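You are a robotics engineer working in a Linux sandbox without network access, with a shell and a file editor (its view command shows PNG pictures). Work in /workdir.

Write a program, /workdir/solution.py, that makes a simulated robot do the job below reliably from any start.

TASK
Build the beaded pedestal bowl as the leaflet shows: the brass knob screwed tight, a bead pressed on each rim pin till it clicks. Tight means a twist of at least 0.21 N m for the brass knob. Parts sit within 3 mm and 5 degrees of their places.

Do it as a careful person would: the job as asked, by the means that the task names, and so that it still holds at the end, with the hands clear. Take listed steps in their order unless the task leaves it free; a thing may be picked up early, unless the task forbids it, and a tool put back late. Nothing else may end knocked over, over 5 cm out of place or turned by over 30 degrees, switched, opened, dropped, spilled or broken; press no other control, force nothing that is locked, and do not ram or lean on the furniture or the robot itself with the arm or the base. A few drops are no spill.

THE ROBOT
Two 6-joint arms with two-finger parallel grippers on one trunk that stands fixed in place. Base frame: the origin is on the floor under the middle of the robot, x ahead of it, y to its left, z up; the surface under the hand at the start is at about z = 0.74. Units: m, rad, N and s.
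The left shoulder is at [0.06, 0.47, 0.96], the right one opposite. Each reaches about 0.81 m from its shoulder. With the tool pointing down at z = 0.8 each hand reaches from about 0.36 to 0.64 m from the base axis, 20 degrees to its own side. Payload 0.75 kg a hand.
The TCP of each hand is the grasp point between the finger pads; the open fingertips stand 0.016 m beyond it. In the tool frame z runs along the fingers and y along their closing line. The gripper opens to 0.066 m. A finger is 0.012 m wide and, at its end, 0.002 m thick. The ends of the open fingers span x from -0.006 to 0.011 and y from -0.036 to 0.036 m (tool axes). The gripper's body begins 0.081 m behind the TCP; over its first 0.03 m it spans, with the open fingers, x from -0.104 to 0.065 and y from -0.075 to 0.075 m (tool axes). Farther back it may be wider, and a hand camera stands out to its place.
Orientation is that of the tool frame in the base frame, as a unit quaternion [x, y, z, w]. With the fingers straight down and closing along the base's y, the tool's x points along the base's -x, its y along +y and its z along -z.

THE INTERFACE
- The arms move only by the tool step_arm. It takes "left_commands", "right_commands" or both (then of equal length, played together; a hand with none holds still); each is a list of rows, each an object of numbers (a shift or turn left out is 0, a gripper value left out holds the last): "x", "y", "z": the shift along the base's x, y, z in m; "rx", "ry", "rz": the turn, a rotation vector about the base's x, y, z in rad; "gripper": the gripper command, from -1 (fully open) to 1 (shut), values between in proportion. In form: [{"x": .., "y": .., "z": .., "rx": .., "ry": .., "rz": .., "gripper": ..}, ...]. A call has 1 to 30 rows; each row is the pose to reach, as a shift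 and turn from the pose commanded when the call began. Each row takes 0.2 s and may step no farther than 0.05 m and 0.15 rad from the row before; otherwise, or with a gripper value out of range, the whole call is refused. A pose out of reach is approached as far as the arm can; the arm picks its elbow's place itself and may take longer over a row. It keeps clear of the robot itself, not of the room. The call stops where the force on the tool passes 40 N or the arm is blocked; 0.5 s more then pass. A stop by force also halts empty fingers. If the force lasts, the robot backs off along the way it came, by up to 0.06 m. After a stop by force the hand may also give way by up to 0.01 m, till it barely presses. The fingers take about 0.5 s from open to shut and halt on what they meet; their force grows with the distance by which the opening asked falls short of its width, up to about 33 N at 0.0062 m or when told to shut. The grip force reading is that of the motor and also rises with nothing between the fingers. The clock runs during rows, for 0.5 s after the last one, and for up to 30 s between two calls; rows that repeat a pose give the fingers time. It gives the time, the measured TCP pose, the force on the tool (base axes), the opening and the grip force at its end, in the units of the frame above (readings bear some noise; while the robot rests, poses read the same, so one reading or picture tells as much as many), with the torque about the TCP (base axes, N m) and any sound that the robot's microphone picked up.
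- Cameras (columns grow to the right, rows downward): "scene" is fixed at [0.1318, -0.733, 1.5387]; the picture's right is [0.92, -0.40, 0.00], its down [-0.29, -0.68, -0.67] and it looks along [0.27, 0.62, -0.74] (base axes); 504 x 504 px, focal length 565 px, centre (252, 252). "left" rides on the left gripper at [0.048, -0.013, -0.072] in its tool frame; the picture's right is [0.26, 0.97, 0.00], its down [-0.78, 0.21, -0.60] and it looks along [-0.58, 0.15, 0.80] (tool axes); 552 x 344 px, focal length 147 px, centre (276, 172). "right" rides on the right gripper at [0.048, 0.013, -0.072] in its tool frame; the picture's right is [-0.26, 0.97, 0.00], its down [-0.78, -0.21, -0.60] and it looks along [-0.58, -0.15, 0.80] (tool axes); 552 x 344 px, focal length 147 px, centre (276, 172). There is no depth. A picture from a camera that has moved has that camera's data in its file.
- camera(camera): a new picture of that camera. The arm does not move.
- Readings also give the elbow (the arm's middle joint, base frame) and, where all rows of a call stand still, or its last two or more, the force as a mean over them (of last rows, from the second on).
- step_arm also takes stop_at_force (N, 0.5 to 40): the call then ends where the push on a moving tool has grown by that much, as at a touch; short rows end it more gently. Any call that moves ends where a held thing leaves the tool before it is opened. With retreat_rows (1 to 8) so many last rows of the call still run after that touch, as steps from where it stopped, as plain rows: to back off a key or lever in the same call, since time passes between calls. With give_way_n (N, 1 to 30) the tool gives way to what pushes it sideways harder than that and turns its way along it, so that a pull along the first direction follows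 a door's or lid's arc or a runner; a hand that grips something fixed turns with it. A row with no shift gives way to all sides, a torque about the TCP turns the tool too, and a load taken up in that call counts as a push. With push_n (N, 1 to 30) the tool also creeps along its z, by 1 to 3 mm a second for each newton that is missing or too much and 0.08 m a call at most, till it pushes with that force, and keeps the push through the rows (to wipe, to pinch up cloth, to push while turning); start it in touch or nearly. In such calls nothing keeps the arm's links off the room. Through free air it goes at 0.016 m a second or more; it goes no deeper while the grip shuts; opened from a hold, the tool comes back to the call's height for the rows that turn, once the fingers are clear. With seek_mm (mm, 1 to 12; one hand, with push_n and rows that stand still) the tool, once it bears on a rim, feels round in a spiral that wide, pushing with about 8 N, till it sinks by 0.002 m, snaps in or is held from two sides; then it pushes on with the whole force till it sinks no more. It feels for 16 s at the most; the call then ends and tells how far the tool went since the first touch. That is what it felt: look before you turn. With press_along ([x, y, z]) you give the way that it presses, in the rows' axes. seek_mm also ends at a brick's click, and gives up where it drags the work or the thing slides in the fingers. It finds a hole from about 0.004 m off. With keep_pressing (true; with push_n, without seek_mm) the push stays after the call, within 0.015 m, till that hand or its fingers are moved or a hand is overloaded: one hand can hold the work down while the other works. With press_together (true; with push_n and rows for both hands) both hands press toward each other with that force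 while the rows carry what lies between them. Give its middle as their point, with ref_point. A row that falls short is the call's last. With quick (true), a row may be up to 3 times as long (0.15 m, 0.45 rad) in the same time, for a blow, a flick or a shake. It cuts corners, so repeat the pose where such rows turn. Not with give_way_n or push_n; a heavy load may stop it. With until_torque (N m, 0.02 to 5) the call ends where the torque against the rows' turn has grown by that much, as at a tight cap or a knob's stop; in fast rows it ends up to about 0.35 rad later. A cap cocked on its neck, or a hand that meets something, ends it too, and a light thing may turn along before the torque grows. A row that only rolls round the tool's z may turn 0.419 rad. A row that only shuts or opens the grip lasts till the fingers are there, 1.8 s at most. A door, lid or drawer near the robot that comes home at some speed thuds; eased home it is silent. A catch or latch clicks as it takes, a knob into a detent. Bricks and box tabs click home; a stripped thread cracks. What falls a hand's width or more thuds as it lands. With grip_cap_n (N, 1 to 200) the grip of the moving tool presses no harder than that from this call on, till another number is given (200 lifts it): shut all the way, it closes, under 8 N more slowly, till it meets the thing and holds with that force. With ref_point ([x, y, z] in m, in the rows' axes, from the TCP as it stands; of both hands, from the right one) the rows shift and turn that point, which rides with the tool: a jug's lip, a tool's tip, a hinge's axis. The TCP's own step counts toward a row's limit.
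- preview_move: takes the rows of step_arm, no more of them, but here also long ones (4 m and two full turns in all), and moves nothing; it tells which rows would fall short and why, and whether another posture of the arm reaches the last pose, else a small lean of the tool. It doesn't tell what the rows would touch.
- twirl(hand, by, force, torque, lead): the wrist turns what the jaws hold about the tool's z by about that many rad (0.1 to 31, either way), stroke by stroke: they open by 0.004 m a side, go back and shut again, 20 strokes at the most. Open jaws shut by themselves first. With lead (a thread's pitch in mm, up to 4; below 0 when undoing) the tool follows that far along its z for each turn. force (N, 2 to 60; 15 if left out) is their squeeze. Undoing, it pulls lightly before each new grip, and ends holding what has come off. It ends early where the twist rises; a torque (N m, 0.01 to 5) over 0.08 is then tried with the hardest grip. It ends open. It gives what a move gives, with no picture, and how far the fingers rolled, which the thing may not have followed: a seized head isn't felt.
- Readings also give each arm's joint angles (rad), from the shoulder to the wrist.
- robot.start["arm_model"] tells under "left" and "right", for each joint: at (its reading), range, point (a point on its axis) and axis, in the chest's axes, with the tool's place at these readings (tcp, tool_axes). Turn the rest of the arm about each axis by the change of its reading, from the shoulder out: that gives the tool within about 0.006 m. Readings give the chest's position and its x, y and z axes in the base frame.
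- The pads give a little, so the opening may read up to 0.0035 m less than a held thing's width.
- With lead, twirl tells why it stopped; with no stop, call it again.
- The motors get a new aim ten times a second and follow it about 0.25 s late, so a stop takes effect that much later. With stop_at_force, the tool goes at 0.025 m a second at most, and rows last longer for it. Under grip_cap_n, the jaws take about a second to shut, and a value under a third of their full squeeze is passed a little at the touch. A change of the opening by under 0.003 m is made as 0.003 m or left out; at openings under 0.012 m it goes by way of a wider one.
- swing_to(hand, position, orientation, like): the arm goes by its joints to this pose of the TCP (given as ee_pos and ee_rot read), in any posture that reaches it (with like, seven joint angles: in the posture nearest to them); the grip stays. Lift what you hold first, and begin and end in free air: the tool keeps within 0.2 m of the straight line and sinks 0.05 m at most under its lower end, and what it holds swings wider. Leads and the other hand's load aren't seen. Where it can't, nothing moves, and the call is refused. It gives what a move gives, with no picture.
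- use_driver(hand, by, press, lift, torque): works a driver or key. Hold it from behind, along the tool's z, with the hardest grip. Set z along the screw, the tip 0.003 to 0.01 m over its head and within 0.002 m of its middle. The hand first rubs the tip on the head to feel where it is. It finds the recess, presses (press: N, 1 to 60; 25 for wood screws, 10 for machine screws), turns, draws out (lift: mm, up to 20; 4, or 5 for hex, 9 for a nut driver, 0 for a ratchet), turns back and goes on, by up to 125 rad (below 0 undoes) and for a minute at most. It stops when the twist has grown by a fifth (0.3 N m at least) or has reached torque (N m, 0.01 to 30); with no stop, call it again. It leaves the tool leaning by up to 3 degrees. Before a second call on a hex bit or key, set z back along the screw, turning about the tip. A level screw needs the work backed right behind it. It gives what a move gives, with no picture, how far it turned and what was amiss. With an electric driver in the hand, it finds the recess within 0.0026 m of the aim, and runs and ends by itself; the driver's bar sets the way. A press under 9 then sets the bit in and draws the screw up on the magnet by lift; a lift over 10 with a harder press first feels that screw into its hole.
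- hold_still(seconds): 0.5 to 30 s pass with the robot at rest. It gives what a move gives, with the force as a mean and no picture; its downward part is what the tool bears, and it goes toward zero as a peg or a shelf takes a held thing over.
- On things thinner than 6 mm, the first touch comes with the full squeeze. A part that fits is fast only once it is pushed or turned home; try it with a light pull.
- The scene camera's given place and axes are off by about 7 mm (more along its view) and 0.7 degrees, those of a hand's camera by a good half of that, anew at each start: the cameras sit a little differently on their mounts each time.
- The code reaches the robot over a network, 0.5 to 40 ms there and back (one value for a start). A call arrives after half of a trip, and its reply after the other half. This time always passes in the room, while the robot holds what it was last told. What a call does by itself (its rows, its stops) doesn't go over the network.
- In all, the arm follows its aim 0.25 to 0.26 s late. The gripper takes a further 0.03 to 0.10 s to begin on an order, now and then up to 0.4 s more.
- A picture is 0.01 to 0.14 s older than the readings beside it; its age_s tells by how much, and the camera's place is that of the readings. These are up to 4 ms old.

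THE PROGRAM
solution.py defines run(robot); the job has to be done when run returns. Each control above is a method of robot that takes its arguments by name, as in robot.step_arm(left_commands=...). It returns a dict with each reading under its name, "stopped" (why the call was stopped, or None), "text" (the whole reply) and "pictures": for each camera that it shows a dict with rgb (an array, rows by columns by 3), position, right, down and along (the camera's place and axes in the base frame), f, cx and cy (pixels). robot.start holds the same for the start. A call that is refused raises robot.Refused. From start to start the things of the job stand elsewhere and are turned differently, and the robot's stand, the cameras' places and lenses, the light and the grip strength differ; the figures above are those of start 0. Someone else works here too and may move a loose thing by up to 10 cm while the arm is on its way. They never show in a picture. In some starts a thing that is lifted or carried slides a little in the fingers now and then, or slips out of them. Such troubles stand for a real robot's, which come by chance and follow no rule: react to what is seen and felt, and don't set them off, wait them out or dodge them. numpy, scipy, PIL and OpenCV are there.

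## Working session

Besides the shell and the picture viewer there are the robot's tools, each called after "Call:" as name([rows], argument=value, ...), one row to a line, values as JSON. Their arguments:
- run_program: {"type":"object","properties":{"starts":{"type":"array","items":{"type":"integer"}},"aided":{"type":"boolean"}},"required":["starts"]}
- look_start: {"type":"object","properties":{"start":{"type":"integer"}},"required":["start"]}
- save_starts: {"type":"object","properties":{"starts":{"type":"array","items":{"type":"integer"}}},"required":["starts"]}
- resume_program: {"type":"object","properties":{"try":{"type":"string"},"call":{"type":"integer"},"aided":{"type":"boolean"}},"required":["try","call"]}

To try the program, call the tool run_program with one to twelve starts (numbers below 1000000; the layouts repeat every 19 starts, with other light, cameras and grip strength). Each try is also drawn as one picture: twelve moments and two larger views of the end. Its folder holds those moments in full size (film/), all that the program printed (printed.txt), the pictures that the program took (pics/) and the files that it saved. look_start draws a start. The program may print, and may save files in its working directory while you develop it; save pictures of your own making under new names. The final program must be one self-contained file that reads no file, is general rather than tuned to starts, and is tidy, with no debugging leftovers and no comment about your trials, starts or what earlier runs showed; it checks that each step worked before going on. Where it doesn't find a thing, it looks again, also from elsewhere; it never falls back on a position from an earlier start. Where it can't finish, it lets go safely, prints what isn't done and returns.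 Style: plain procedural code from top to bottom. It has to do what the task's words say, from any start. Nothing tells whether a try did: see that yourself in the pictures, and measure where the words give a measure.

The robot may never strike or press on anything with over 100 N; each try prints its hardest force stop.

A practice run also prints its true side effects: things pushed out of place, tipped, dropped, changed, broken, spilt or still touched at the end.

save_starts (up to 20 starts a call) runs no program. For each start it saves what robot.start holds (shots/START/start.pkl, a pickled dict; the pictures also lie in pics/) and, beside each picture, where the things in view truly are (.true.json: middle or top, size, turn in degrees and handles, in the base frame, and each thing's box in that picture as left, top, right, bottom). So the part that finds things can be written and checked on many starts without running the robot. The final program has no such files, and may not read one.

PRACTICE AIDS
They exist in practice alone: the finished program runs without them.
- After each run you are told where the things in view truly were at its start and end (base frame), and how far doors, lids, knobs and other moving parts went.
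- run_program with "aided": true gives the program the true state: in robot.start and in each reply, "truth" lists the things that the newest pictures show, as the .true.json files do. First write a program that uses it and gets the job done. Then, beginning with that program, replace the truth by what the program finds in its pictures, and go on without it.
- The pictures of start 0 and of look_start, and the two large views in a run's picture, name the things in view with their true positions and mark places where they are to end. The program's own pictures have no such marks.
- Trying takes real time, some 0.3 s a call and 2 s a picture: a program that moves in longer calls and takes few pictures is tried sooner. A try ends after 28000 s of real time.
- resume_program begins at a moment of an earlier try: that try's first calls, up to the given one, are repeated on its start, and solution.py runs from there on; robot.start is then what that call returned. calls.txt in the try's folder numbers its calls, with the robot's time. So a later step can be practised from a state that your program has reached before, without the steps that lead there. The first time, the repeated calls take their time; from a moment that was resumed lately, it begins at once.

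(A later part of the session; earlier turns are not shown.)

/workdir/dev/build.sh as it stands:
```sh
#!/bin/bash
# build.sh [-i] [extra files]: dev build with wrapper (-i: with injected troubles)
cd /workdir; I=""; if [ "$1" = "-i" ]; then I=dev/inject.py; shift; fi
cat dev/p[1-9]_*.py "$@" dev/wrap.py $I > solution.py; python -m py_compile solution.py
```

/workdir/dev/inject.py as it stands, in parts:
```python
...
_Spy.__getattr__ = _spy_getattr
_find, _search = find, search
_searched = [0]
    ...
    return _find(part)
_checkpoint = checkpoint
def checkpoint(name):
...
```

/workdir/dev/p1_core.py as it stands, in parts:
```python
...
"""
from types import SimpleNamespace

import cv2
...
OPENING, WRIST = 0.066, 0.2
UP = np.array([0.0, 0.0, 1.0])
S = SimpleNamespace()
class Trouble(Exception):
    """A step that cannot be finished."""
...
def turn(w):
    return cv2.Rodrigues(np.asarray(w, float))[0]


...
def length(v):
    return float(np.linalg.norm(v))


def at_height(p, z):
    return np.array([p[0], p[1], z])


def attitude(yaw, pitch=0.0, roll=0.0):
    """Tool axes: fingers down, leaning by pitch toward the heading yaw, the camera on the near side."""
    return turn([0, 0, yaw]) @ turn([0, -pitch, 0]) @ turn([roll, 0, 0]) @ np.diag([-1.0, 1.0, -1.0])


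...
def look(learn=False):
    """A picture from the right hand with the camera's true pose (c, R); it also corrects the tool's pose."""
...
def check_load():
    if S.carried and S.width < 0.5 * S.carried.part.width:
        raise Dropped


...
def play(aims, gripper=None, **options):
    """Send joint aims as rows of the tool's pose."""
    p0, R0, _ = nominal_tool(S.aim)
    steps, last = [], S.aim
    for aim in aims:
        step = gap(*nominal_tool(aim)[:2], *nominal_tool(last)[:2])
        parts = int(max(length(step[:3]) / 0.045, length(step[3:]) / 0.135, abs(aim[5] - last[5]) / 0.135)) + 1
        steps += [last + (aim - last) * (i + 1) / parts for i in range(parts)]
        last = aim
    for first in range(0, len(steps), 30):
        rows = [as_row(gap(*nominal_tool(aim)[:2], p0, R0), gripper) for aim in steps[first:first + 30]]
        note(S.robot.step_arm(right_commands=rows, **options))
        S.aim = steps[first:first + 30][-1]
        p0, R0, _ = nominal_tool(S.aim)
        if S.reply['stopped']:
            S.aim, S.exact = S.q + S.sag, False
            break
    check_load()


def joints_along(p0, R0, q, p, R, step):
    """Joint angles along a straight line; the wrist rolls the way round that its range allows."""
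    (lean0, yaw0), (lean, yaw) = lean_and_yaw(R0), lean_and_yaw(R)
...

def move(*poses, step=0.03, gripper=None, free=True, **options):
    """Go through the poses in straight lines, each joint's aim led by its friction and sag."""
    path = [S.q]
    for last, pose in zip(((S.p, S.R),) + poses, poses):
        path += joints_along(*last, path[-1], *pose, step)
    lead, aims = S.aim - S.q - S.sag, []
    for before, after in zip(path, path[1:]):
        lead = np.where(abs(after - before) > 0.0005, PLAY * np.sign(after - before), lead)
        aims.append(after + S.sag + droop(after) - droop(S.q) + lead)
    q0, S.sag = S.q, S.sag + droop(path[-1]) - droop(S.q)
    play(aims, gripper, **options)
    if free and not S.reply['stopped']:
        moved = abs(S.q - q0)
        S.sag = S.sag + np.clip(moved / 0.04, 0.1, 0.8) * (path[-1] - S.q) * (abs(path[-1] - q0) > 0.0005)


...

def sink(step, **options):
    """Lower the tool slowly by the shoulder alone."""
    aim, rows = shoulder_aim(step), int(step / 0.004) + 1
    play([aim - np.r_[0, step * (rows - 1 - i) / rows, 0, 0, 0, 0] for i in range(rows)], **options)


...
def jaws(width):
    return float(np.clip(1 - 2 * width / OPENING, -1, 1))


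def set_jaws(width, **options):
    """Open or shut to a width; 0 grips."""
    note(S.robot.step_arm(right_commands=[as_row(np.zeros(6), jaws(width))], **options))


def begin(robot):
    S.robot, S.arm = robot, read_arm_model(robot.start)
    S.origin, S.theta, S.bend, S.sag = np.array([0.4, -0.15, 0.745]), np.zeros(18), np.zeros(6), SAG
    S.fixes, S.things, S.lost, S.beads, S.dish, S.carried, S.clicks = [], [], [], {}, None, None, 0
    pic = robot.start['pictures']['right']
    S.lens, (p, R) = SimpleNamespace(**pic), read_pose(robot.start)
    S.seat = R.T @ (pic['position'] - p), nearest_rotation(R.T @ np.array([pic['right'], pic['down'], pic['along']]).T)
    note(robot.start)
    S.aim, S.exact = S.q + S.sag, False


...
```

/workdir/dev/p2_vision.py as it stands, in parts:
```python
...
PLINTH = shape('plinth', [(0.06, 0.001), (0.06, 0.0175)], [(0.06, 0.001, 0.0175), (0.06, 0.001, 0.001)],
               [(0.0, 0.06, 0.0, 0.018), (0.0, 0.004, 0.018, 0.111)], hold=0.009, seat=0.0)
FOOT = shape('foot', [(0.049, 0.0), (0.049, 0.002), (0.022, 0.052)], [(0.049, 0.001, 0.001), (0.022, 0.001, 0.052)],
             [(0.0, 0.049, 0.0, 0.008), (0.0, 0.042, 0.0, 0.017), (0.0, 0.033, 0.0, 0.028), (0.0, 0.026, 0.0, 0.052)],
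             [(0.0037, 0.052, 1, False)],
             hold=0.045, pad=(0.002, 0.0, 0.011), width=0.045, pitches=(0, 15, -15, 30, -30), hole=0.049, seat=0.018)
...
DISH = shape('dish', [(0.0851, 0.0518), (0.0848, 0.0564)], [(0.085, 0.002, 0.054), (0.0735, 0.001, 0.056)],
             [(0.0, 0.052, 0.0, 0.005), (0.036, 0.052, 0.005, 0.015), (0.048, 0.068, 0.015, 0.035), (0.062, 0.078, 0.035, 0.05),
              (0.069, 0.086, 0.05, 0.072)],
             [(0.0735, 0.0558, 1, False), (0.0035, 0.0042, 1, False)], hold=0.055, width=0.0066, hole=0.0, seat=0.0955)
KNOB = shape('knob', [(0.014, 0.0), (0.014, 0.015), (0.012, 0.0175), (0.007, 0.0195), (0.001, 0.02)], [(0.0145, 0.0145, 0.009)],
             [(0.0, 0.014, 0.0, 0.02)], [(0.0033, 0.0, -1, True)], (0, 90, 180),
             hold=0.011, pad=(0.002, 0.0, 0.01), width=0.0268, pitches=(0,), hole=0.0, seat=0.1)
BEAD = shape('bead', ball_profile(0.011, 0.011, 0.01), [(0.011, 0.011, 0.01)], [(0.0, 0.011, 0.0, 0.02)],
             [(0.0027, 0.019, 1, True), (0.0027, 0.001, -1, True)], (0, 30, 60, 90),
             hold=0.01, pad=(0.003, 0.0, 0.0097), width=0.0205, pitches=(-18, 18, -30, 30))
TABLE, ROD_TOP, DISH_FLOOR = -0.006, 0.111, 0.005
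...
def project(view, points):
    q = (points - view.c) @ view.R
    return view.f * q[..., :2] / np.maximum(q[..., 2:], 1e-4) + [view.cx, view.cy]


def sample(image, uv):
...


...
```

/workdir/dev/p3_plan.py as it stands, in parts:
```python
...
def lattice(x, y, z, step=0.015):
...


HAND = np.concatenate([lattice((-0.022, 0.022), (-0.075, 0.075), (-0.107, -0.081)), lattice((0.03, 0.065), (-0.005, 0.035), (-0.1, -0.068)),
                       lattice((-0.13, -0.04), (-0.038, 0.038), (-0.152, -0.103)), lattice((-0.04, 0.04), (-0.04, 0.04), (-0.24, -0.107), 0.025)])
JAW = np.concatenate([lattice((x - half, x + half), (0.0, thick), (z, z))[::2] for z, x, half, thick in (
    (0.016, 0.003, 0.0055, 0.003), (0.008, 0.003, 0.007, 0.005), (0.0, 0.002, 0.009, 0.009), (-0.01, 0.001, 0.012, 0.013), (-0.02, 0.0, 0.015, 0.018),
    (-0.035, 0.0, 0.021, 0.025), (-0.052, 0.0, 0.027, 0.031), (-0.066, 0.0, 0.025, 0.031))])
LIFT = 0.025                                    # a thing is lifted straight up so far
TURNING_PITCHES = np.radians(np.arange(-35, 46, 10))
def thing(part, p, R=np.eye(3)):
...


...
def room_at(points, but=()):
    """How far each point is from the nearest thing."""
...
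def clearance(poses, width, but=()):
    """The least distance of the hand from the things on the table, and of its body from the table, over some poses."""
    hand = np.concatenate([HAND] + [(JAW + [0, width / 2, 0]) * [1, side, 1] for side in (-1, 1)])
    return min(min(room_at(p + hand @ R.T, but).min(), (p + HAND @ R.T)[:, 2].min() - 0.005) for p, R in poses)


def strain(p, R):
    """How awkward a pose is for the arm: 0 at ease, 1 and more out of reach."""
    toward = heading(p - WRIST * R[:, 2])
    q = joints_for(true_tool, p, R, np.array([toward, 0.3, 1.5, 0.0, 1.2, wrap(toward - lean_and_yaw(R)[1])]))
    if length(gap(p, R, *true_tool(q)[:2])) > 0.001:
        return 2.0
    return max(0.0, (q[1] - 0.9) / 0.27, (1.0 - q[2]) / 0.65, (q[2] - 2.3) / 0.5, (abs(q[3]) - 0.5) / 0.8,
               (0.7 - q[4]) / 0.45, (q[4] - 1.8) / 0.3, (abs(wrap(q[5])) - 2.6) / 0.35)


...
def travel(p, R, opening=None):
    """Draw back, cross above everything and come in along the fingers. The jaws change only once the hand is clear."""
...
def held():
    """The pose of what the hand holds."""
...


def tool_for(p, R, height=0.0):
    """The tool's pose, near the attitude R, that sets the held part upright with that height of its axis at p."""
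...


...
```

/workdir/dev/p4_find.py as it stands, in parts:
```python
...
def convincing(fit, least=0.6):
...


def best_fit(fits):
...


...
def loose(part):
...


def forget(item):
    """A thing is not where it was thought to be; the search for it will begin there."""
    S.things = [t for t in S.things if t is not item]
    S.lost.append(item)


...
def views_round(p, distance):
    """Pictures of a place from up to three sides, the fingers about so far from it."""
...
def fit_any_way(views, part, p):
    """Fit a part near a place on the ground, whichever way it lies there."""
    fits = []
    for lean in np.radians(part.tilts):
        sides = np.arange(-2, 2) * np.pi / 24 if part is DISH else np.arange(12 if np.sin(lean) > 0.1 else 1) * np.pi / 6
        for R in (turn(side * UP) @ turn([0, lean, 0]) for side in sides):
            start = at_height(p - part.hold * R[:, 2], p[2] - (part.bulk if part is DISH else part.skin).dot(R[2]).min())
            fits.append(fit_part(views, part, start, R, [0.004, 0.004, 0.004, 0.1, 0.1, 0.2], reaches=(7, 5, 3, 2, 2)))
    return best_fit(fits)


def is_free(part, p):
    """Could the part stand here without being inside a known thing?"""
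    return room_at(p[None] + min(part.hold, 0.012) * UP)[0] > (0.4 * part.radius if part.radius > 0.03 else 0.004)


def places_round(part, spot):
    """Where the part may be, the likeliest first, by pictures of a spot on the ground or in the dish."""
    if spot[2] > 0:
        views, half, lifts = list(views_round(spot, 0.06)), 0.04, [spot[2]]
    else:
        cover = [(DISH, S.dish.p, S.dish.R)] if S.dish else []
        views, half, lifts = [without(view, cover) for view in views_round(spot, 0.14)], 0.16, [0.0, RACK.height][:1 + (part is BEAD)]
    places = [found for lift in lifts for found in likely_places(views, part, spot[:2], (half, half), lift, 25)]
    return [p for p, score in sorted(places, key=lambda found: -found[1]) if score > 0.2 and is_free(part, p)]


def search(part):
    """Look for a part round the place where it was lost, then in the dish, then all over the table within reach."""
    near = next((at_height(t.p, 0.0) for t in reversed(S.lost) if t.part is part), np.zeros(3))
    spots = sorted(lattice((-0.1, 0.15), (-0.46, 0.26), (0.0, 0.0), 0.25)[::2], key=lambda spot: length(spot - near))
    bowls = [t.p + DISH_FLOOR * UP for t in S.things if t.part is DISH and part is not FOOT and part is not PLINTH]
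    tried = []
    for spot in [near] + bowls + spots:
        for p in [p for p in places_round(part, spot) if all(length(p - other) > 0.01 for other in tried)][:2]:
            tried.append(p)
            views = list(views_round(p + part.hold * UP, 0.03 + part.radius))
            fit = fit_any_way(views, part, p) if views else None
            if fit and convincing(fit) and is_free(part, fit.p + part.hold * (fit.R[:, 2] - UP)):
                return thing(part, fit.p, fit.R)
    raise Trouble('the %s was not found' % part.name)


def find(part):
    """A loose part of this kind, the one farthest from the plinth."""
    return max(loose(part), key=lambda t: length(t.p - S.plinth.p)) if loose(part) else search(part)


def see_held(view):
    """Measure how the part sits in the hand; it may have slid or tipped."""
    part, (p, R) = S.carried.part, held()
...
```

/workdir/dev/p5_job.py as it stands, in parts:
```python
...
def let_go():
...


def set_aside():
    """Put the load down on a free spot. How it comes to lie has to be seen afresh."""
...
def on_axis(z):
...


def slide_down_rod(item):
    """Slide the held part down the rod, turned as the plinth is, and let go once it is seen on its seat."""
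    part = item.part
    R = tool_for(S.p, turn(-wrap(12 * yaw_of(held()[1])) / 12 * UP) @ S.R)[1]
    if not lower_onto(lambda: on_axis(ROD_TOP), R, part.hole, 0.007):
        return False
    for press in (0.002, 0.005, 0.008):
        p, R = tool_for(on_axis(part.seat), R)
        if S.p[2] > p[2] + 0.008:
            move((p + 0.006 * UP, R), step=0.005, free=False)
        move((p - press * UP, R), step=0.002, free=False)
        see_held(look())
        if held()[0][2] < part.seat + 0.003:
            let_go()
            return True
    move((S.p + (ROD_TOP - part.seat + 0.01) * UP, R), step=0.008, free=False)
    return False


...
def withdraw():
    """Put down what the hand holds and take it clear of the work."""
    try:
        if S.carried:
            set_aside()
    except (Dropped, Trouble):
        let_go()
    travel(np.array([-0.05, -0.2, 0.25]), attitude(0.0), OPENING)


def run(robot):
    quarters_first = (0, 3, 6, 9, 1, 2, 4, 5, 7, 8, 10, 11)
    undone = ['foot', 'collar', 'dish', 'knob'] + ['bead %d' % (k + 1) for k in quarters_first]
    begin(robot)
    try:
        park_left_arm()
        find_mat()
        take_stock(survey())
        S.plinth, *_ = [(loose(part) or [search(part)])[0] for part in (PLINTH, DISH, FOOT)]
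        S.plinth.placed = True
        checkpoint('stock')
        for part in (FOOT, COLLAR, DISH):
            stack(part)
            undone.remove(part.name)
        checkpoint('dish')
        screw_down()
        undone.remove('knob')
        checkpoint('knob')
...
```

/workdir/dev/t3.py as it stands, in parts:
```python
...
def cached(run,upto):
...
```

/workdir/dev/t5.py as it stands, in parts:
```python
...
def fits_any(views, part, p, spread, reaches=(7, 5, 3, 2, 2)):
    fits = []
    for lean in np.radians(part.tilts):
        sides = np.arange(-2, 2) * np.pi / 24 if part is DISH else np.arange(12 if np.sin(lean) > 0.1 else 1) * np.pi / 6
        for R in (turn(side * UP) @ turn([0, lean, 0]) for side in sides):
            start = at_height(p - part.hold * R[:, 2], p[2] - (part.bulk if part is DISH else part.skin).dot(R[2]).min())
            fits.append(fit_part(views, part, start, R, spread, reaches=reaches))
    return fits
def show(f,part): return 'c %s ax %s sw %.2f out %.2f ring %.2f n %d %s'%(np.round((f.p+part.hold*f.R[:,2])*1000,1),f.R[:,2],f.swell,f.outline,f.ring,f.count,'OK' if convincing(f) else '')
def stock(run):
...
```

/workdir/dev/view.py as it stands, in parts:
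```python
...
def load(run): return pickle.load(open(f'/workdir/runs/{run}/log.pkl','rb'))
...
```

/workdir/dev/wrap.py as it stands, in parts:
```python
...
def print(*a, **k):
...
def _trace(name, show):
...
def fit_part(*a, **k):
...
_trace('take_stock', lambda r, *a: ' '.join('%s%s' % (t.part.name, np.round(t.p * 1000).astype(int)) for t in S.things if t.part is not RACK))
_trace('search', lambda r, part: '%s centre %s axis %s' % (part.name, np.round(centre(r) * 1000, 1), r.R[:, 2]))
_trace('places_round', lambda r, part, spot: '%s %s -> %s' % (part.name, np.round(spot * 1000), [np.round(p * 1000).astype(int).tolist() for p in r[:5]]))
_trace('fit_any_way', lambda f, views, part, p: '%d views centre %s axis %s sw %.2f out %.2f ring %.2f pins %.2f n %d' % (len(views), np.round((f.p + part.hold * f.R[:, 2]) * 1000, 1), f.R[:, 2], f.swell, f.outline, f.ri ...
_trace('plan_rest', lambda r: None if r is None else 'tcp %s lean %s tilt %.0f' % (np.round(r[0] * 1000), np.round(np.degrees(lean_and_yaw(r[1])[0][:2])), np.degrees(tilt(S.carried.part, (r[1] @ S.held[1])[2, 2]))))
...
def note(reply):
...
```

View /workdir/pics/a.png

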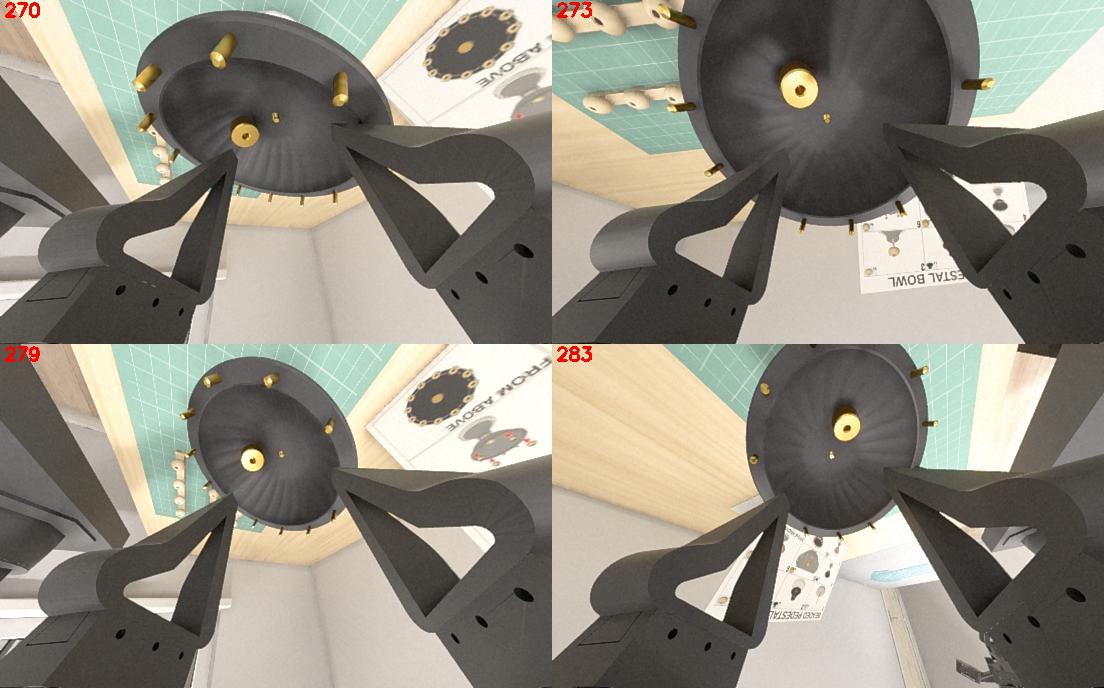

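```bash
cd /workdir/dev; python t2.py 2>&1 | cut -c1-250; python - <<'E'
from view import *
import numpy as np
for s in (1,2,9):
    L=load('032_start%d'%s); seen={}
    for i,e in enumerate(L):
        for t in e.get('reply',{}).get('truth',[]) or []:
            seen[t['name']]=(i,t)
    b=[t for i,t in seen.values() if 'board' in t['name']][0]; a=np.radians(b['yaw']); c=np.array(b['centre'])
    R=np.array([[np.cos(a),np.sin(a)],[-np.sin(a),np.cos(a)]])
    print(s,b['yaw'],[(n[-7:],np.round((np.array(t['centre'][:2])-c[:2])*1000).astype(int).tolist(),round(t['centre'][2]*1000-746),t.get('tilt')) for n,(i,t) in seen.items() if 'bead' in n or 'knob' in n])
E
```

```text
032_start1 [('plinth', 1), ('foot', 1), ('collar', 1), ('dish', 1), ('knob', 1), ('bead', 12), ('rack', 48)]
bead 0.2s [([-59, -241], 0.7), ([22, -235], 0.68), ([-53, -49], 0.53), ([-68, -214], 0.2), ([136, -340], 0.2), ([-140, -337], 0.2), ([1, -211], 0.19)]
bead 0.2s [([-52, -50], 0.72), ([-46, 52], 0.54), ([-70, 37], 0.44), ([-229, -11], 0.25), ([-7, 46], 0.24), ([-46, 64], 0.24), ([131, 13], 0.23)]
knob 0.1s [([22, -235], 0.58), ([-59, -241], 0.57), ([-53, -49], 0.53), ([-92, -133], 0.5), ([52, -133], 0.45), ([-20, -133], 0.44), ([-20, -193], 0.35)]
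knob 0.1s [([-55, -50], 0.68), ([-43, 52], 0.58), ([-73, 31], 0.54), ([-91, -134], 0.37), ([53, -197], 0.36), ([-19, -134], 0.34), ([5, 4], 0.33)]
032_start9 [('plinth', 1), ('foot', 1), ('collar', 1), ('dish', 1), ('knob', 1), ('bead', 12), ('rack', 48)]
bead 0.2s [([19, -115], 0.72), ([4, -301], 0.68), ([-62, -253], 0.67), ([-68, -298], 0.53), ([-110, -79], 0.52), ([-113, -67], 0.27), ([40, -370], 0.23)]
bead 0.1s [([20, -116], 0.71), ([-112, -77], 0.67), ([-67, 34], 0.44), ([-79, 67], 0.27), ([-1, 49], 0.26), ([-58, 25], 0.25), ([131, 19], 0.25)]
knob 0.1s [([19, -118], 0.62), ([-110, -76], 0.57), ([-62, -253], 0.53), ([1, -304], 0.49), ([-92, -133], 0.49), ([52, -133], 0.47), ([-20, -133], 0.46)]
knob 0.1s [([-112, -77], 0.7), ([20, -116], 0.57), ([-64, 28], 0.51), ([5, 4], 0.39), ([-91, -134], 0.37), ([53, -197], 0.36), ([-19, -134], 0.32)]
032_start2 [('plinth', 1), ('foot', 1), ('collar', 1), ('dish', 1), ('knob', 1), ('bead', 12), ('rack', 48)]
bead 0.2s [([-44, -31], 0.44), ([43, -376], 0.27), ([-41, -19], 0.21), ([22, -370], 0.21), ([136, -340], 0.2), ([-140, -337], 0.2)]
bead 0.2s [([-46, -29], 0.66), ([-34, -29], 0.32), ([80, 163], 0.28), ([131, 13], 0.25), ([-229, -11], 0.24), ([20, 154], 0.22)]
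knob 0.1s [([-44, -31], 0.56), ([-92, -133], 0.49), ([52, -133], 0.47), ([-17, -133], 0.44), ([-20, -190], 0.31), ([55, -190], 0.3), ([-92, -190], 0.29)]
knob 0.1s [([-43, -29], 0.79), ([-82, 37], 0.5), ([-91, -134], 0.39), ([53, -197], 0.37), ([-19, -134], 0.35), ([53, -140], 0.3), ([-16, -200], 0.3)]
1 -90.0 [('ss knob', [-48, 48], 14, 90), ('im bead', [50, -245], 20, 0)]Traceback (most recent call last):
  File "<stdin>", line 8, in <module>
IndexError: list index out of range
```

```bash
cd /workdir/dev; sed -n 66,83p ../runs/033_start9/trace.txt | cut -c1-200; for s in 1 2 5; do grep -B9 "slide_down_rod.*dish" ../runs/033_start$s/trace.txt | grep "see_held\|thread\|slide\|let_go" | cut -c1-150; done; grep -n "def slide_down_rod" -A22 bak031/p5_job.py; grep -n "def see_held" -A22 bak031/p4_find.py
```

```text
search dish centre [ 27.9 200.2  54.9] axis [-0.  0.  1.] #166
plan_grip dish lean [32. -8.] yaw -14 #166
confirm dish True p [ 28.4 200.4   0. ] tilt [-0.1  0.2] sw 0.07 out 0.87 ring 0.71 pins 1.00 n 86 #168
confirm dish True p [ 28.5 200.3   0.1] tilt [-0.1  0.2] sw 0.09 out 0.97 ring 0.87 pins 0.92 n 74 #170
settle miss [-0.2 -0.1 -0.9] step [-1.7 -1.2  0.3] tcp [ 10.7 130.6  44.2] w 30.0 F [-3.5, -2.9, -0.1]  #176
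see_held True held [-0.5 35.1 75. ] tilt [1.2 4.2] last sw 0.01 out 0.44 ring 0.18 pins 0.33 n 16 #179
see_held True held [-1.3 36.4 77.9] tilt [-1.2 -0.7] last sw 0.00 out 0.39 ring 0.00 pins 0.00 n 7 #182
see_stack True yaw 0.0 p [50.5  0.4 -0. ] tilt [-0. -0.] sw -0.35 out 1.00 ring nan pins nan n 62 #182
see_held True held [-1.3 36.8 78.9] tilt [ 0.6 -0.2] last sw 0.00 out 0.47 ring 0.00 pins 0.00 n 9 #184
see_held True held [-1.3 36.9 79.1] tilt [-0.3 -0.1] last sw 0.04 out 0.48 ring 0.00 pins 0.00 n 10 #186
settle miss [2.6 0.1 8.6] step [18.3  3.   4.1] tcp [ 30.5 -72.2 162.6] w 6.6 F [1.8, -0.4, -0.1]  #193
thread_on True hole [-0.2  0.5 -7.3] tcp [ 28.7 -71.4 147.9] w 6.7 F [-2.1, -0.6, 2.6]  #195
see_held True held [-2.  38.4 79.4] tilt [-1.4 -1.3] last sw -0.04 out 0.47 ring 0.06 pins 0.00 n 11 #198
see_held True held [-1.7 39.1 80.7] tilt [-1.  -1.4] last sw -0.01 out 0.41 ring 0.17 pins 0.00 n 15 #200
see_held True held [-1.2 41.4 79.9] tilt [-0.9 -2.5] last sw -0.38 out 0.29 ring 0.14 pins 0.00 n 12 #202
slide_down_rod False dish off [-21.8 200.1 -95.6] #203
plan_rest tcp [-18. 154.  45.] lean [29. 17.] tilt 2 #203
let_go tcp [-18.6 153.3  44.7] w 30.5 F [-0.6, -1.6, 1.9]  #208
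see_held True held [-0.1 34.7 77.6] tilt [0.4 2.2] last sw 0.05 out 0.48 ring 0.28 pins 0.56 n 29 #83
see_held True held [-0.2 34.8 78.1] tilt [-0.1 -0.5] last sw 0.10 out 0.37 ring 0.17 pins 0.18 n 19 #86
see_held True held [-0.1 34.8 78.3] tilt [0.7 0.7] last sw -0.05 out 0.26 ring 0.05 pins 0.20 n 11 #88
see_held True held [-0.1 34.7 78.3] tilt [-0.6 -0.2] last sw -0.04 out 0.26 ring 0.05 pins 0.20 n 11 #90
thread_on True hole [-0.7  0.6 -7.5] tcp [ 30.8 -69.2 149.2] w 6.6 F [0.2, 1.4, 1.8]  #95
see_held True held [-0.3 35.1 78.2] tilt [-0.6 -0.3] last sw -0.04 out 0.22 ring 0.05 pins 0.20 n 10 #98
let_go tcp [ 32.1 -69.6 141. ] w 29.6 F [1.0, -0.3, 1.9]  #99
slide_down_rod True dish off [1.2 1.3 2.3] #99
see_held True held [ 0.4 35.  76.7] tilt [0.2 1.9] last sw 0.06 out 0.44 ring 0.28 pins 0.56 n 27 #105
see_held True held [ 0.5 35.1 77.2] tilt [ 0.1 -0.3] last sw 0.09 out 0.35 ring 0.15 pins 0.10 n 16 #108
see_held True held [ 0.5 35.3 77.7] tilt [-0.6 -0.3] last sw -0.05 out 0.17 ring 0.07 pins 0.17 n 9 #110
see_held True held [ 0.5 35.1 77.5] tilt [0.3 0.3] last sw 0.10 out 0.27 ring 0.15 pins 0.11 n 14 #112
thread_on True hole [-0.5  0.3 -4.5] tcp [ 30.7 -69.5 150.7] w 6.5 F [-2.6, 0.1, -0.8]  #120
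see_held True held [ 0.4 35.1 76.9] tilt [-0.3 -0.4] last sw 0.07 out 0.22 ring 0.15 pins 0.10 n 13 #123
let_go tcp [ 31.6 -70.1 140.6] w 30.5 F [-0.5, -0.9, 1.4]  #124
slide_down_rod True dish off [-0.5  0.1  2.7] #124
see_held True held [-0.4 34.5 77. ] tilt [-0.1  2.2] last sw 0.06 out 0.48 ring 0.22 pins 0.56 n 24 #91
see_held True held [ 2.3 36.9 71.1] tilt [ 1.4 -2.3] last sw 0.03 out 0.41 ring 0.00 pins 0.12 n 10 #94
see_held True held [ 2.3 36.6 70.8] tilt [-0.1  0.2] last sw -0.00 out 0.28 ring 0.00 pins 0.14 n 6 #96
see_held True held [ 2.3 36.5 70.5] tilt [-0.4  0.2] last sw -0.00 out 0.21 ring 0.00 pins 0.14 n 5 #98
thread_on True hole [-0.6  0.3 -7.2] tcp [ 32.5 -66.1 143.6] w 5.8 F [-3.0, -0.2, -0.1]  #106
see_held True held [ 2.2 36.4 70.5] tilt [-0.2 -0.1] last sw -0.00 out 0.17 ring 0.00 pins 0.14 n 4 #109
let_go tcp [ 34.5 -65.5 133.5] w 29.8 F [0.8, -0.2, 2.5]  #110
slide_down_rod True dish off [ 0.6  1.5 -0.1] #110
71:def see_held(view):
72-    """Measure how the part sits in the hand."""
73-    part, (p, R) = S.carried.part, held()
74-    if part is DISH:
75-        starts = [turn(S.R @ [x, y, 0.0]) for x in (0.0, -0.07, 0.07) for y in (0.0, -0.05, 0.05)]
76-        fit = best_fit(fit_part([view], part, S.p + T @ (p - S.p), T @ R, [0.003] * 3 + [0.05] * 3) for T in starts)
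77-    else:
78-        fit = fit_part([view], part, p, R, [0.0015, 0.0005, 0.0012] + [0.01 if part is KNOB else 0.04] * 2 + [1e-4], S.R)
79-    found = fit.outline > 0.5 and fit.count >= 15 and abs(fit.swell) < 0.7
80-    if found:
81-        S.held = S.R.T @ (fit.p - S.p), S.R.T @ fit.R
82-    return found
83-
84-
85-def marker():
86-    """The part by which the bowl's place is measured."""
87-    return S.dish if S.dish.placed else S.plinth
88-
89-
90-def shift_stack(p, R):
91-    marker().p, marker().R = p, R
92-    for t in S.things:
93-        if t.placed:
```

```bash
cd /workdir/dev; python - <<'E'
import pickle, re, glob, collections
C=collections.defaultdict(list)
for f in sorted(glob.glob('/workdir/runs/0[012]*/log.pkl'))+sorted(glob.glob('/workdir/runs/03[02]*/log.pkl')):
    try: L=pickle.load(open(f,'rb'))
    except Exception as e: continue
    for i,e in enumerate(L):
        if isinstance(e,dict) and 'reply' in e and e['reply'].get('stopped'):
            C[re.sub(r'[-\d.]+','#',e['reply']['stopped'])[:200]].append((f.split('/')[-2],i,e['reply'].get('right_gripper_width')))
for k,v in C.items(): print(len(v),k,v[:4])
E
```

```text
5 stopped in row # (right hand): the force on the tool passed its limit at # N (the readings are from after the stop); the commanded pose is now the measured one [('004_start6', 52, 0.0454), ('009_start6', 45, 0.0051), ('009_start6', 46, 0.0051), ('011_start6', 39, 0.0)]
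2 the arm has no room for the strokes [('006_start6', 30, 0.027), ('006_start6', 32, 0.0277)]
1 stopped in row # (right hand): the arm was blocked (arm near the robot's body); the commanded pose is now the measured one [('012_start6', 81, 0.0656)]
20 stopped in row # (right hand): the torque grew by the amount asked; the commanded pose is now the measured one [('018_start6', 53, 0.0269), ('022_start6', 122, 0.0269), ('022_start6', 137, 0.0267), ('027_start3', 248, 0.0267)]
```

```bash
cd /workdir/dev; python - <<'E'
import re
def sub(f,a,b):
    s=open(f).read(); assert s.count(a)==1,(f,a,s.count(a)); open(f,'w').write(s.replace(a,b))
sub('p1_core.py','''        if S.reply['stopped']:
            S.aim, S.exact = S.q + S.sag, False
            break
''','''        if S.reply['stopped'] or 'out of reach' in S.reply['text'] and abs(S.aim - S.q - S.sag).max() > 0.035:
            S.aim, S.exact = S.q + S.sag, False
            break
''')
sub('p1_core.py','''    """Go through the poses in straight lines, each joint's aim led by its friction and sag."""''',
'''    """Go through the poses in straight lines, each joint's aim led by its friction and sag. free: nothing is to be touched."""''')
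sub('p1_core.py','''    if free and not S.reply['stopped']:
        moved = abs(S.q - q0)
''','''    if S.reply['stopped']:
        note(S.robot.hold_still(seconds=1))
        check_load()
        if free:
            raise Trouble('the arm was stopped on its way')
    elif free and abs(path[-1] - S.q).max() < 0.04:
        moved = abs(S.q - q0)
''')
sub('p1_core.py','''def move(*poses, step=0.03, gripper=None, free=True, **options):''','''def move(*poses, step=0.03, gripper=None, free=True):''')
sub('p1_core.py','''    play(aims, gripper, **options)
    if S.reply''','''    play(aims, gripper)
    if S.reply''')
sub('p1_core.py','''def sink(step, **options):''','''def sink(step):''')
sub('p1_core.py','''for i in range(rows)], **options)''','''for i in range(rows)])''')
sub('p1_core.py','''def set_jaws(width, **options):''','''def set_jaws(width):''')
sub('p1_core.py','''jaws(width))], **options))''','''jaws(width))]))''')
sub('p3_plan.py','''    """The least distance of the hand from the things on the table, and of its body from the table, over some poses."""
    hand = np.concatenate([HAND] + [(JAW + [0, width / 2, 0]) * [1, side, 1] for side in (-1, 1)])
    return min(min(room_at(p + hand @ R.T, but).min(), (p + HAND @ R.T)[:, 2].min() - 0.005) for p, R in poses)
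''','''    """The least distance of the hand from the things on the table, and of its body from the fence, over some poses."""
    hand = np.concatenate([HAND] + [(JAW + [0, width / 2, 0]) * [1, side, 1] for side in (-1, 1)])
    body = np.concatenate([p + HAND @ R.T for p, R in poses])
    return min((body - FENCE[0]).min(), (FENCE[1] - body).min(), *(room_at(p + hand @ R.T, but).min() for p, R in poses))
''')
sub('p3_plan.py','''LIFT = 0.025 ''','''FENCE = np.array([(-0.36, -0.5, 0.005), (0.3, 0.45, 1.0)])   # the hand stays in this box over the mat
LIFT = 0.025 ''')
sub('p3_plan.py','''    return max(0.0, (q[1] - 0.9) / 0.27, (1.0 - q[2]) / 0.65, (q[2] - 2.3) / 0.5, (abs(q[3]) - 0.5) / 0.8,
''','''    return max(0.0, (-0.15 - q[1]) / 0.15, (q[1] - 0.9) / 0.27, (1.0 - q[2]) / 0.65, (q[2] - 2.3) / 0.3, (abs(q[3]) - 0.5) / 0.8,
''')
sub('p4_find.py','''    fits = []
    for lean in np.radians(part.tilts):
        sides = np.arange(-2, 2) * np.pi / 24 if part is DISH else np.arange(12 if np.sin(lean) > 0.1 else 1) * np.pi / 6
        for R in (turn(side * UP) @ turn([0, lean, 0]) for side in sides):
            start = at_height(p - part.hold * R[:, 2], p[2] - (part.bulk if part is DISH else part.skin).dot(R[2]).min())
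            fits.append(fit_part(views, part, start, R, [0.004, 0.004, 0.004, 0.1, 0.1, 0.2], reaches=(7, 5, 3, 2, 2)))
    return best_fit(fits)
''','''    fits = []
    for lean in np.radians(part.tilts):
        sides = np.arange(-2, 2) * np.pi / 24 if part is DISH else np.arange(12 if np.sin(lean) > 0.1 else 1) * np.pi / 6
        for R in (turn(side * UP) @ turn([0, lean, 0]) for side in sides):
            start = at_height(p - part.hold * R[:, 2], p[2] - (part.bulk if part is DISH else part.skin).dot(R[2]).min())
            fits += [fit_part(views, part, start + rise * UP, R, [0.004, 0.004, 0.003, 0.1, 0.1, 0.2]) for rise in (0.0, -0.005, 0.005)]
    return max(filter(convincing, fits), key=lambda fit: fit.outline + 0.2 * np.nan_to_num(np.fmax(fit.ring, fit.pins), nan=0.6), default=None)
''')
sub('p4_find.py','''    """Fit a part near a place on the ground, whichever way it lies there."""''','''    """Fit a part near a place on the ground, whichever way it lies there; None where it is not there."""''')
sub('p4_find.py','''    return room_at(p[None] + min(part.hold, 0.012) * UP)[0] > (0.4 * part.radius if part.radius > 0.03 else 0.004)
''','''    return room_at(p[None] + min(part.hold, 0.012) * UP, [S.dish])[0] > 0.3 * part.radius
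''')
sub('p4_find.py','''list(views_round(spot, 0.06)), 0.04, [spot[2]]''','''list(views_round(spot, 0.06)), 0.05, [spot[2]]''')
sub('p4_find.py','''if score > 0.2 and is_free(part, p)]''','''if score > 0.36 and is_free(part, p)]''')
sub('p4_find.py','''lattice((-0.1, 0.15), (-0.46, 0.26), (0.0, 0.0), 0.25)[::2]''','''lattice((-0.07, 0.09), (-0.3, 0.26), (0.0, 0.0), 0.3)[::2]''')
sub('p4_find.py','''            if fit and convincing(fit) and is_free(''','''            if fit and is_free(''')
sub('p5_job.py','''    for press in (0.002, 0.005, 0.008):
        p, R = tool_for(on_axis(part.seat), R)
        if S.p[2] > p[2] + 0.008:
            move((p + 0.006 * UP, R), step=0.005, free=False)
        move((p - press * UP, R), step=0.002, free=False)
        see_held(look())
        if held()[0][2] < part.seat + 0.003:
            let_go()
            return True
    move((S.p + (ROD_TOP - part.seat + 0.01) * UP, R), step=0.008, free=False)
    return False
''','''    p, R = tool_for(on_axis(part.seat), R)
    move((p + 0.006 * UP, R), step=0.005, free=False)
    move((p - 0.002 * UP, R), step=0.002, free=False)
    see_held(look())
    if held()[0][2] > part.seat + 0.008:
        move((p + (ROD_TOP - part.seat + 0.01) * UP, R), step=0.008, free=False)
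        return False
    let_go()
    return True
''')
sub('p5_job.py','''    try:
        if S.carried:
            set_aside()
    except (Dropped, Trouble):
        let_go()
    travel(np.array([-0.05, -0.2, 0.25]), attitude(0.0), OPENING)
''','''    mishaps = suppress(Dropped, Trouble, S.robot.Refused)
    if S.carried:
        with mishaps:
            set_aside()
    if S.carried:
        let_go()
    with mishaps:
        travel(np.array([-0.05, -0.2, 0.25]), attitude(0.0), OPENING)
''')
sub('p1_core.py','from types import SimpleNamespace\n','from contextlib import suppress\nfrom types import SimpleNamespace\n')
sub('wrap.py',"_trace('fit_any_way', lambda f, views, part, p: '%d views","_trace('fit_any_way', lambda f, views, part, p: None if f is None else '%d views")
E
cat > t8.py <<'E'
from t5 import *
for run,close,p in (('033_start1',[124,127,130],(-.1,-.048,0)),('033_start2',[141,145,149],(-.035,.018,0)),('033_start5',[135,139,142],(-.071,-.043,0)),('033_start9',[285,287,289],(.019,-.019,.1))):
    V=cached(run,0); stock(run); t=time.time(); f=fit_any_way([V[k] for k in close],KNOB,np.array(p)); print(run,f and show(f,KNOB),time.time()-t)
print(lattice((-0.07, 0.09), (-0.3, 0.26), (0.0, 0.0), 0.3)[::2])
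for run,L in (('032_start1',[(BEAD,(-59,-241)),(BEAD,(22,-235)),(KNOB,(-46,52)),(BEAD,(-46,52)),(BEAD,(-52,-50)),(KNOB,(-52,-50))]),('032_start9',[(BEAD,(19,-115)),(BEAD,(4,-301)),(BEAD,(-62,-253)),(BEAD,(-68,-298)),(KNOB,(-112,-77)),(BEAD,(-112,-77)),(KNOB,(19,-115))]),('032_start2',[(KNOB,(-43,-29))])):
    V=cached(run,1000); ks=sorted(V)[-11:]
    for part,p in L:
        p=np.array([*p,0])/1000; vs=sorted((V[k] for k in ks),key=lambda v: length(v.c-p)+(1-sample(v.clear,project(v,p)[None,None]).item()))[:3]
        t=time.time(); f=fit_any_way(vs,part,p); print(run,part.name,p,f and show(f,part),'%.1f'%(time.time()-t))
E
python t8.py
```

```text
033_start1 c [-98.5 -46.9  11.3] ax [0.02 0.03 1.  ] sw -0.44 out 0.99 ring nan n 213 OK 0.8032307624816895
033_start2 c [-35.3  19.4  11.6] ax [-0. -0.  1.] sw -0.34 out 1.00 ring nan n 216 OK 0.6649758815765381
033_start5 c [-70.9 -42.   11.5] ax [0.01 0.   1.  ] sw -0.42 out 1.00 ring nan n 216 OK 0.7284846305847168
033_start9 c [ 19.4 -20.4 102.6] ax [-0.03 -0.17 -0.99] sw -0.26 out 0.92 ring 1.00 n 246 OK 0.747626781463623
[[-0.07 -0.3   0.  ]
 [ 0.09 -0.3   0.  ]
 [-0.07 -0.02  0.  ]
 [ 0.09 -0.02  0.  ]
 [-0.07  0.26  0.  ]
 [ 0.09  0.26  0.  ]]
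032_start1 bead [-0.06 -0.24  0.  ] c [ -58.3 -239.4   10.4] ax [0.02 0.03 1.  ] sw -0.19 out 1.00 ring 0.90 n 259 OK 2.7
032_start1 bead [ 0.02 -0.23  0.  ] c [  23.2 -234.    11.8] ax [-0.21  0.97 -0.08] sw -0.12 out 0.99 ring nan n 191 OK 2.8
032_start1 knob [-0.05  0.05  0.  ] c [-48.7  48.   14.2] ax [-0.89 -0.46  0.04] sw -0.49 out 0.91 ring nan n 134 OK 0.7
032_start1 bead [-0.05  0.05  0.  ] c [-45.7  51.3   5.7] ax [-0.84 -0.53 -0.1 ] sw 0.60 out 0.69 ring nan n 129 OK 2.6
032_start1 bead [-0.05 -0.05  0.  ] c [-53.4 -48.3  10.2] ax [ 0.01 -0.08  1.  ] sw -0.24 out 0.99 ring 1.00 n 218 OK 2.7
032_start1 knob [-0.05 -0.05  0.  ] c [-54.  -55.1  11.2] ax [-0.93 -0.32  0.2 ] sw -0.42 out 0.73 ring nan n 107 OK 0.7
032_start9 bead [ 0.02 -0.12  0.  ] c [  19.4 -116.1   12.7] ax [0.84 0.13 0.52] sw -0.35 out 0.99 ring nan n 162 OK 3.3
032_start9 bead [ 0.  -0.3  0. ] c [   4.2 -302.2   10.5] ax [-0.05  0.06  1.  ] sw -0.14 out 1.00 ring 1.00 n 262 OK 3.0
032_start9 bead [-0.06 -0.25  0.  ] c [ -63.1 -252.    10.3] ax [-0.02  0.02  1.  ] sw -0.13 out 1.00 ring 1.00 n 226 OK 2.9
032_start9 bead [-0.07 -0.3   0.  ] c [ -69.1 -297.5   11.9] ax [-0.02 -0.85  0.53] sw -0.31 out 0.98 ring nan n 153 OK 2.9
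032_start9 knob [-0.11 -0.08  0.  ] c [-110.2  -77.     8.6] ax [-0.01  0.   -1.  ] sw -0.38 out 0.83 ring 0.98 n 209 OK 0.7
032_start9 bead [-0.11 -0.08  0.  ] None 2.7
032_start9 knob [ 0.02 -0.12  0.  ] c [  14.5 -118.     9.2] ax [-0.78  0.63 -0.04] sw -0.69 out 0.86 ring nan n 84 OK 0.7
032_start2 knob [-0.04 -0.03  0.  ] c [-43.2 -30.1  11.7] ax [ 0.   -0.03  1.  ] sw -0.21 out 1.00 ring nan n 214 OK 0.7
```

```bash
cd /workdir/dev; python - <<'E'
def sub(f,a,b):
    s=open(f).read(); assert s.count(a)==1,(f,a,s.count(a)); open(f,'w').write(s.replace(a,b))
sub('p4_find.py','''    S.lost.append(item)
''','''    S.lost = item
''')
sub('p1_core.py','''S.fixes, S.things, S.lost, S.beads, S.dish, S.carried, S.clicks = [], [], [], {}, None, None, 0''','''S.fixes, S.things, S.beads, S.dish, S.carried, S.lost, S.clicks = [], [], {}, None, None, None, 0''')
sub('p4_find.py','''    near = next((at_height(t.p, 0.0) for t in reversed(S.lost) if t.part is part), np.zeros(3))
''','''    near, S.lost = at_height(S.lost.p, 0.0) if S.lost else np.zeros(3), None
''')
sub('p4_find.py','''                return thing(part, fit.p, fit.R)
    raise Trouble('the %s was not found' % part.name)


def find(part):
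    """A loose part of this kind, the one farthest from the plinth."""
    return max(loose(part), key=lambda t: length(t.p - S.plinth.p)) if loose(part) else search(part)
''','''                return thing(part, fit.p, fit.R)
    return None


def find(part):
    """A loose part of this kind: one that has just been lost, else the one farthest from the middle of the mat."""
    item = search(part) if S.lost or not loose(part) else None
    if not loose(part):
        raise Trouble('the %s was not found' % part.name)
    return item or max(loose(part), key=lambda t: length(t.p - S.plinth.p))
''')
sub('p4_find.py','''else the one farthest from the middle of the mat.''','''else the one farthest from the plinth.''')
sub('p4_find.py','''return item or max(loose(part), key=lambda t: length(t.p - S.plinth.p))''','''return item or max(loose(part), key=lambda t: length(t.p - S.plinth.p) if S.plinth else 0.0)''')
sub('p1_core.py','''S.fixes, S.things, S.beads, S.dish, S.carried, S.lost, S.clicks = [], [], {}, None, None, None, 0''','''S.fixes, S.things, S.beads, S.clicks = [], [], {}, 0
    S.plinth = S.dish = S.carried = S.lost = None''')
sub('p5_job.py','''        S.plinth, *_ = [(loose(part) or [search(part)])[0] for part in (PLINTH, DISH, FOOT)]
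''','''        S.plinth, *_ = [find(part) for part in (PLINTH, DISH, FOOT)]
''')
sub('p4_find.py','''    return max(filter(convincing, fits), key=lambda fit: fit.outline + 0.2 * np.nan_to_num(np.fmax(fit.ring, fit.pins), nan=0.6), default=None)
''','''    return max((fit for fit in fits if convincing(fit, 0.7)), default=None,
               key=lambda fit: fit.outline + 0.2 * np.nan_to_num(np.fmax(fit.ring, fit.pins), nan=0.5))
''')
sub('wrap.py',"_trace('search', lambda r, part: '%s centre","_trace('search', lambda r, part: r and '%s centre")
s=open('inject.py').read(); a=s.index('_find, _search'); b=s.index('_checkpoint = checkpoint'); open('inject.py','w').write(s[:a]+s[b:])
E
cat > plan.txt <<'E'
{1: dict(n=1, drops=[('knob',1,0.9),('bead',2,0.8)]),
 2: dict(n=1, moves=[('knob',(-0.035,0.02,0.0))], drops=[('bead',1,0.5)]),
 9: dict(n=1, drops=[('dish',1,0.7),('knob',2,0.6)]),
 5: dict(n=2, drops=[('knob',2,0.3),('bead',1,0.9)]),
 11: dict(n=2, moves=[('knob',(-0.046,0.014,0.0))], drops=[('bead',4,0.9)]),
 3: dict(n=3, drops=[('bead',1,0.3),('bead',1,0.6),('bead',3,0.5)]),
}
E
./build.sh -i
```

```text
(no output)
```

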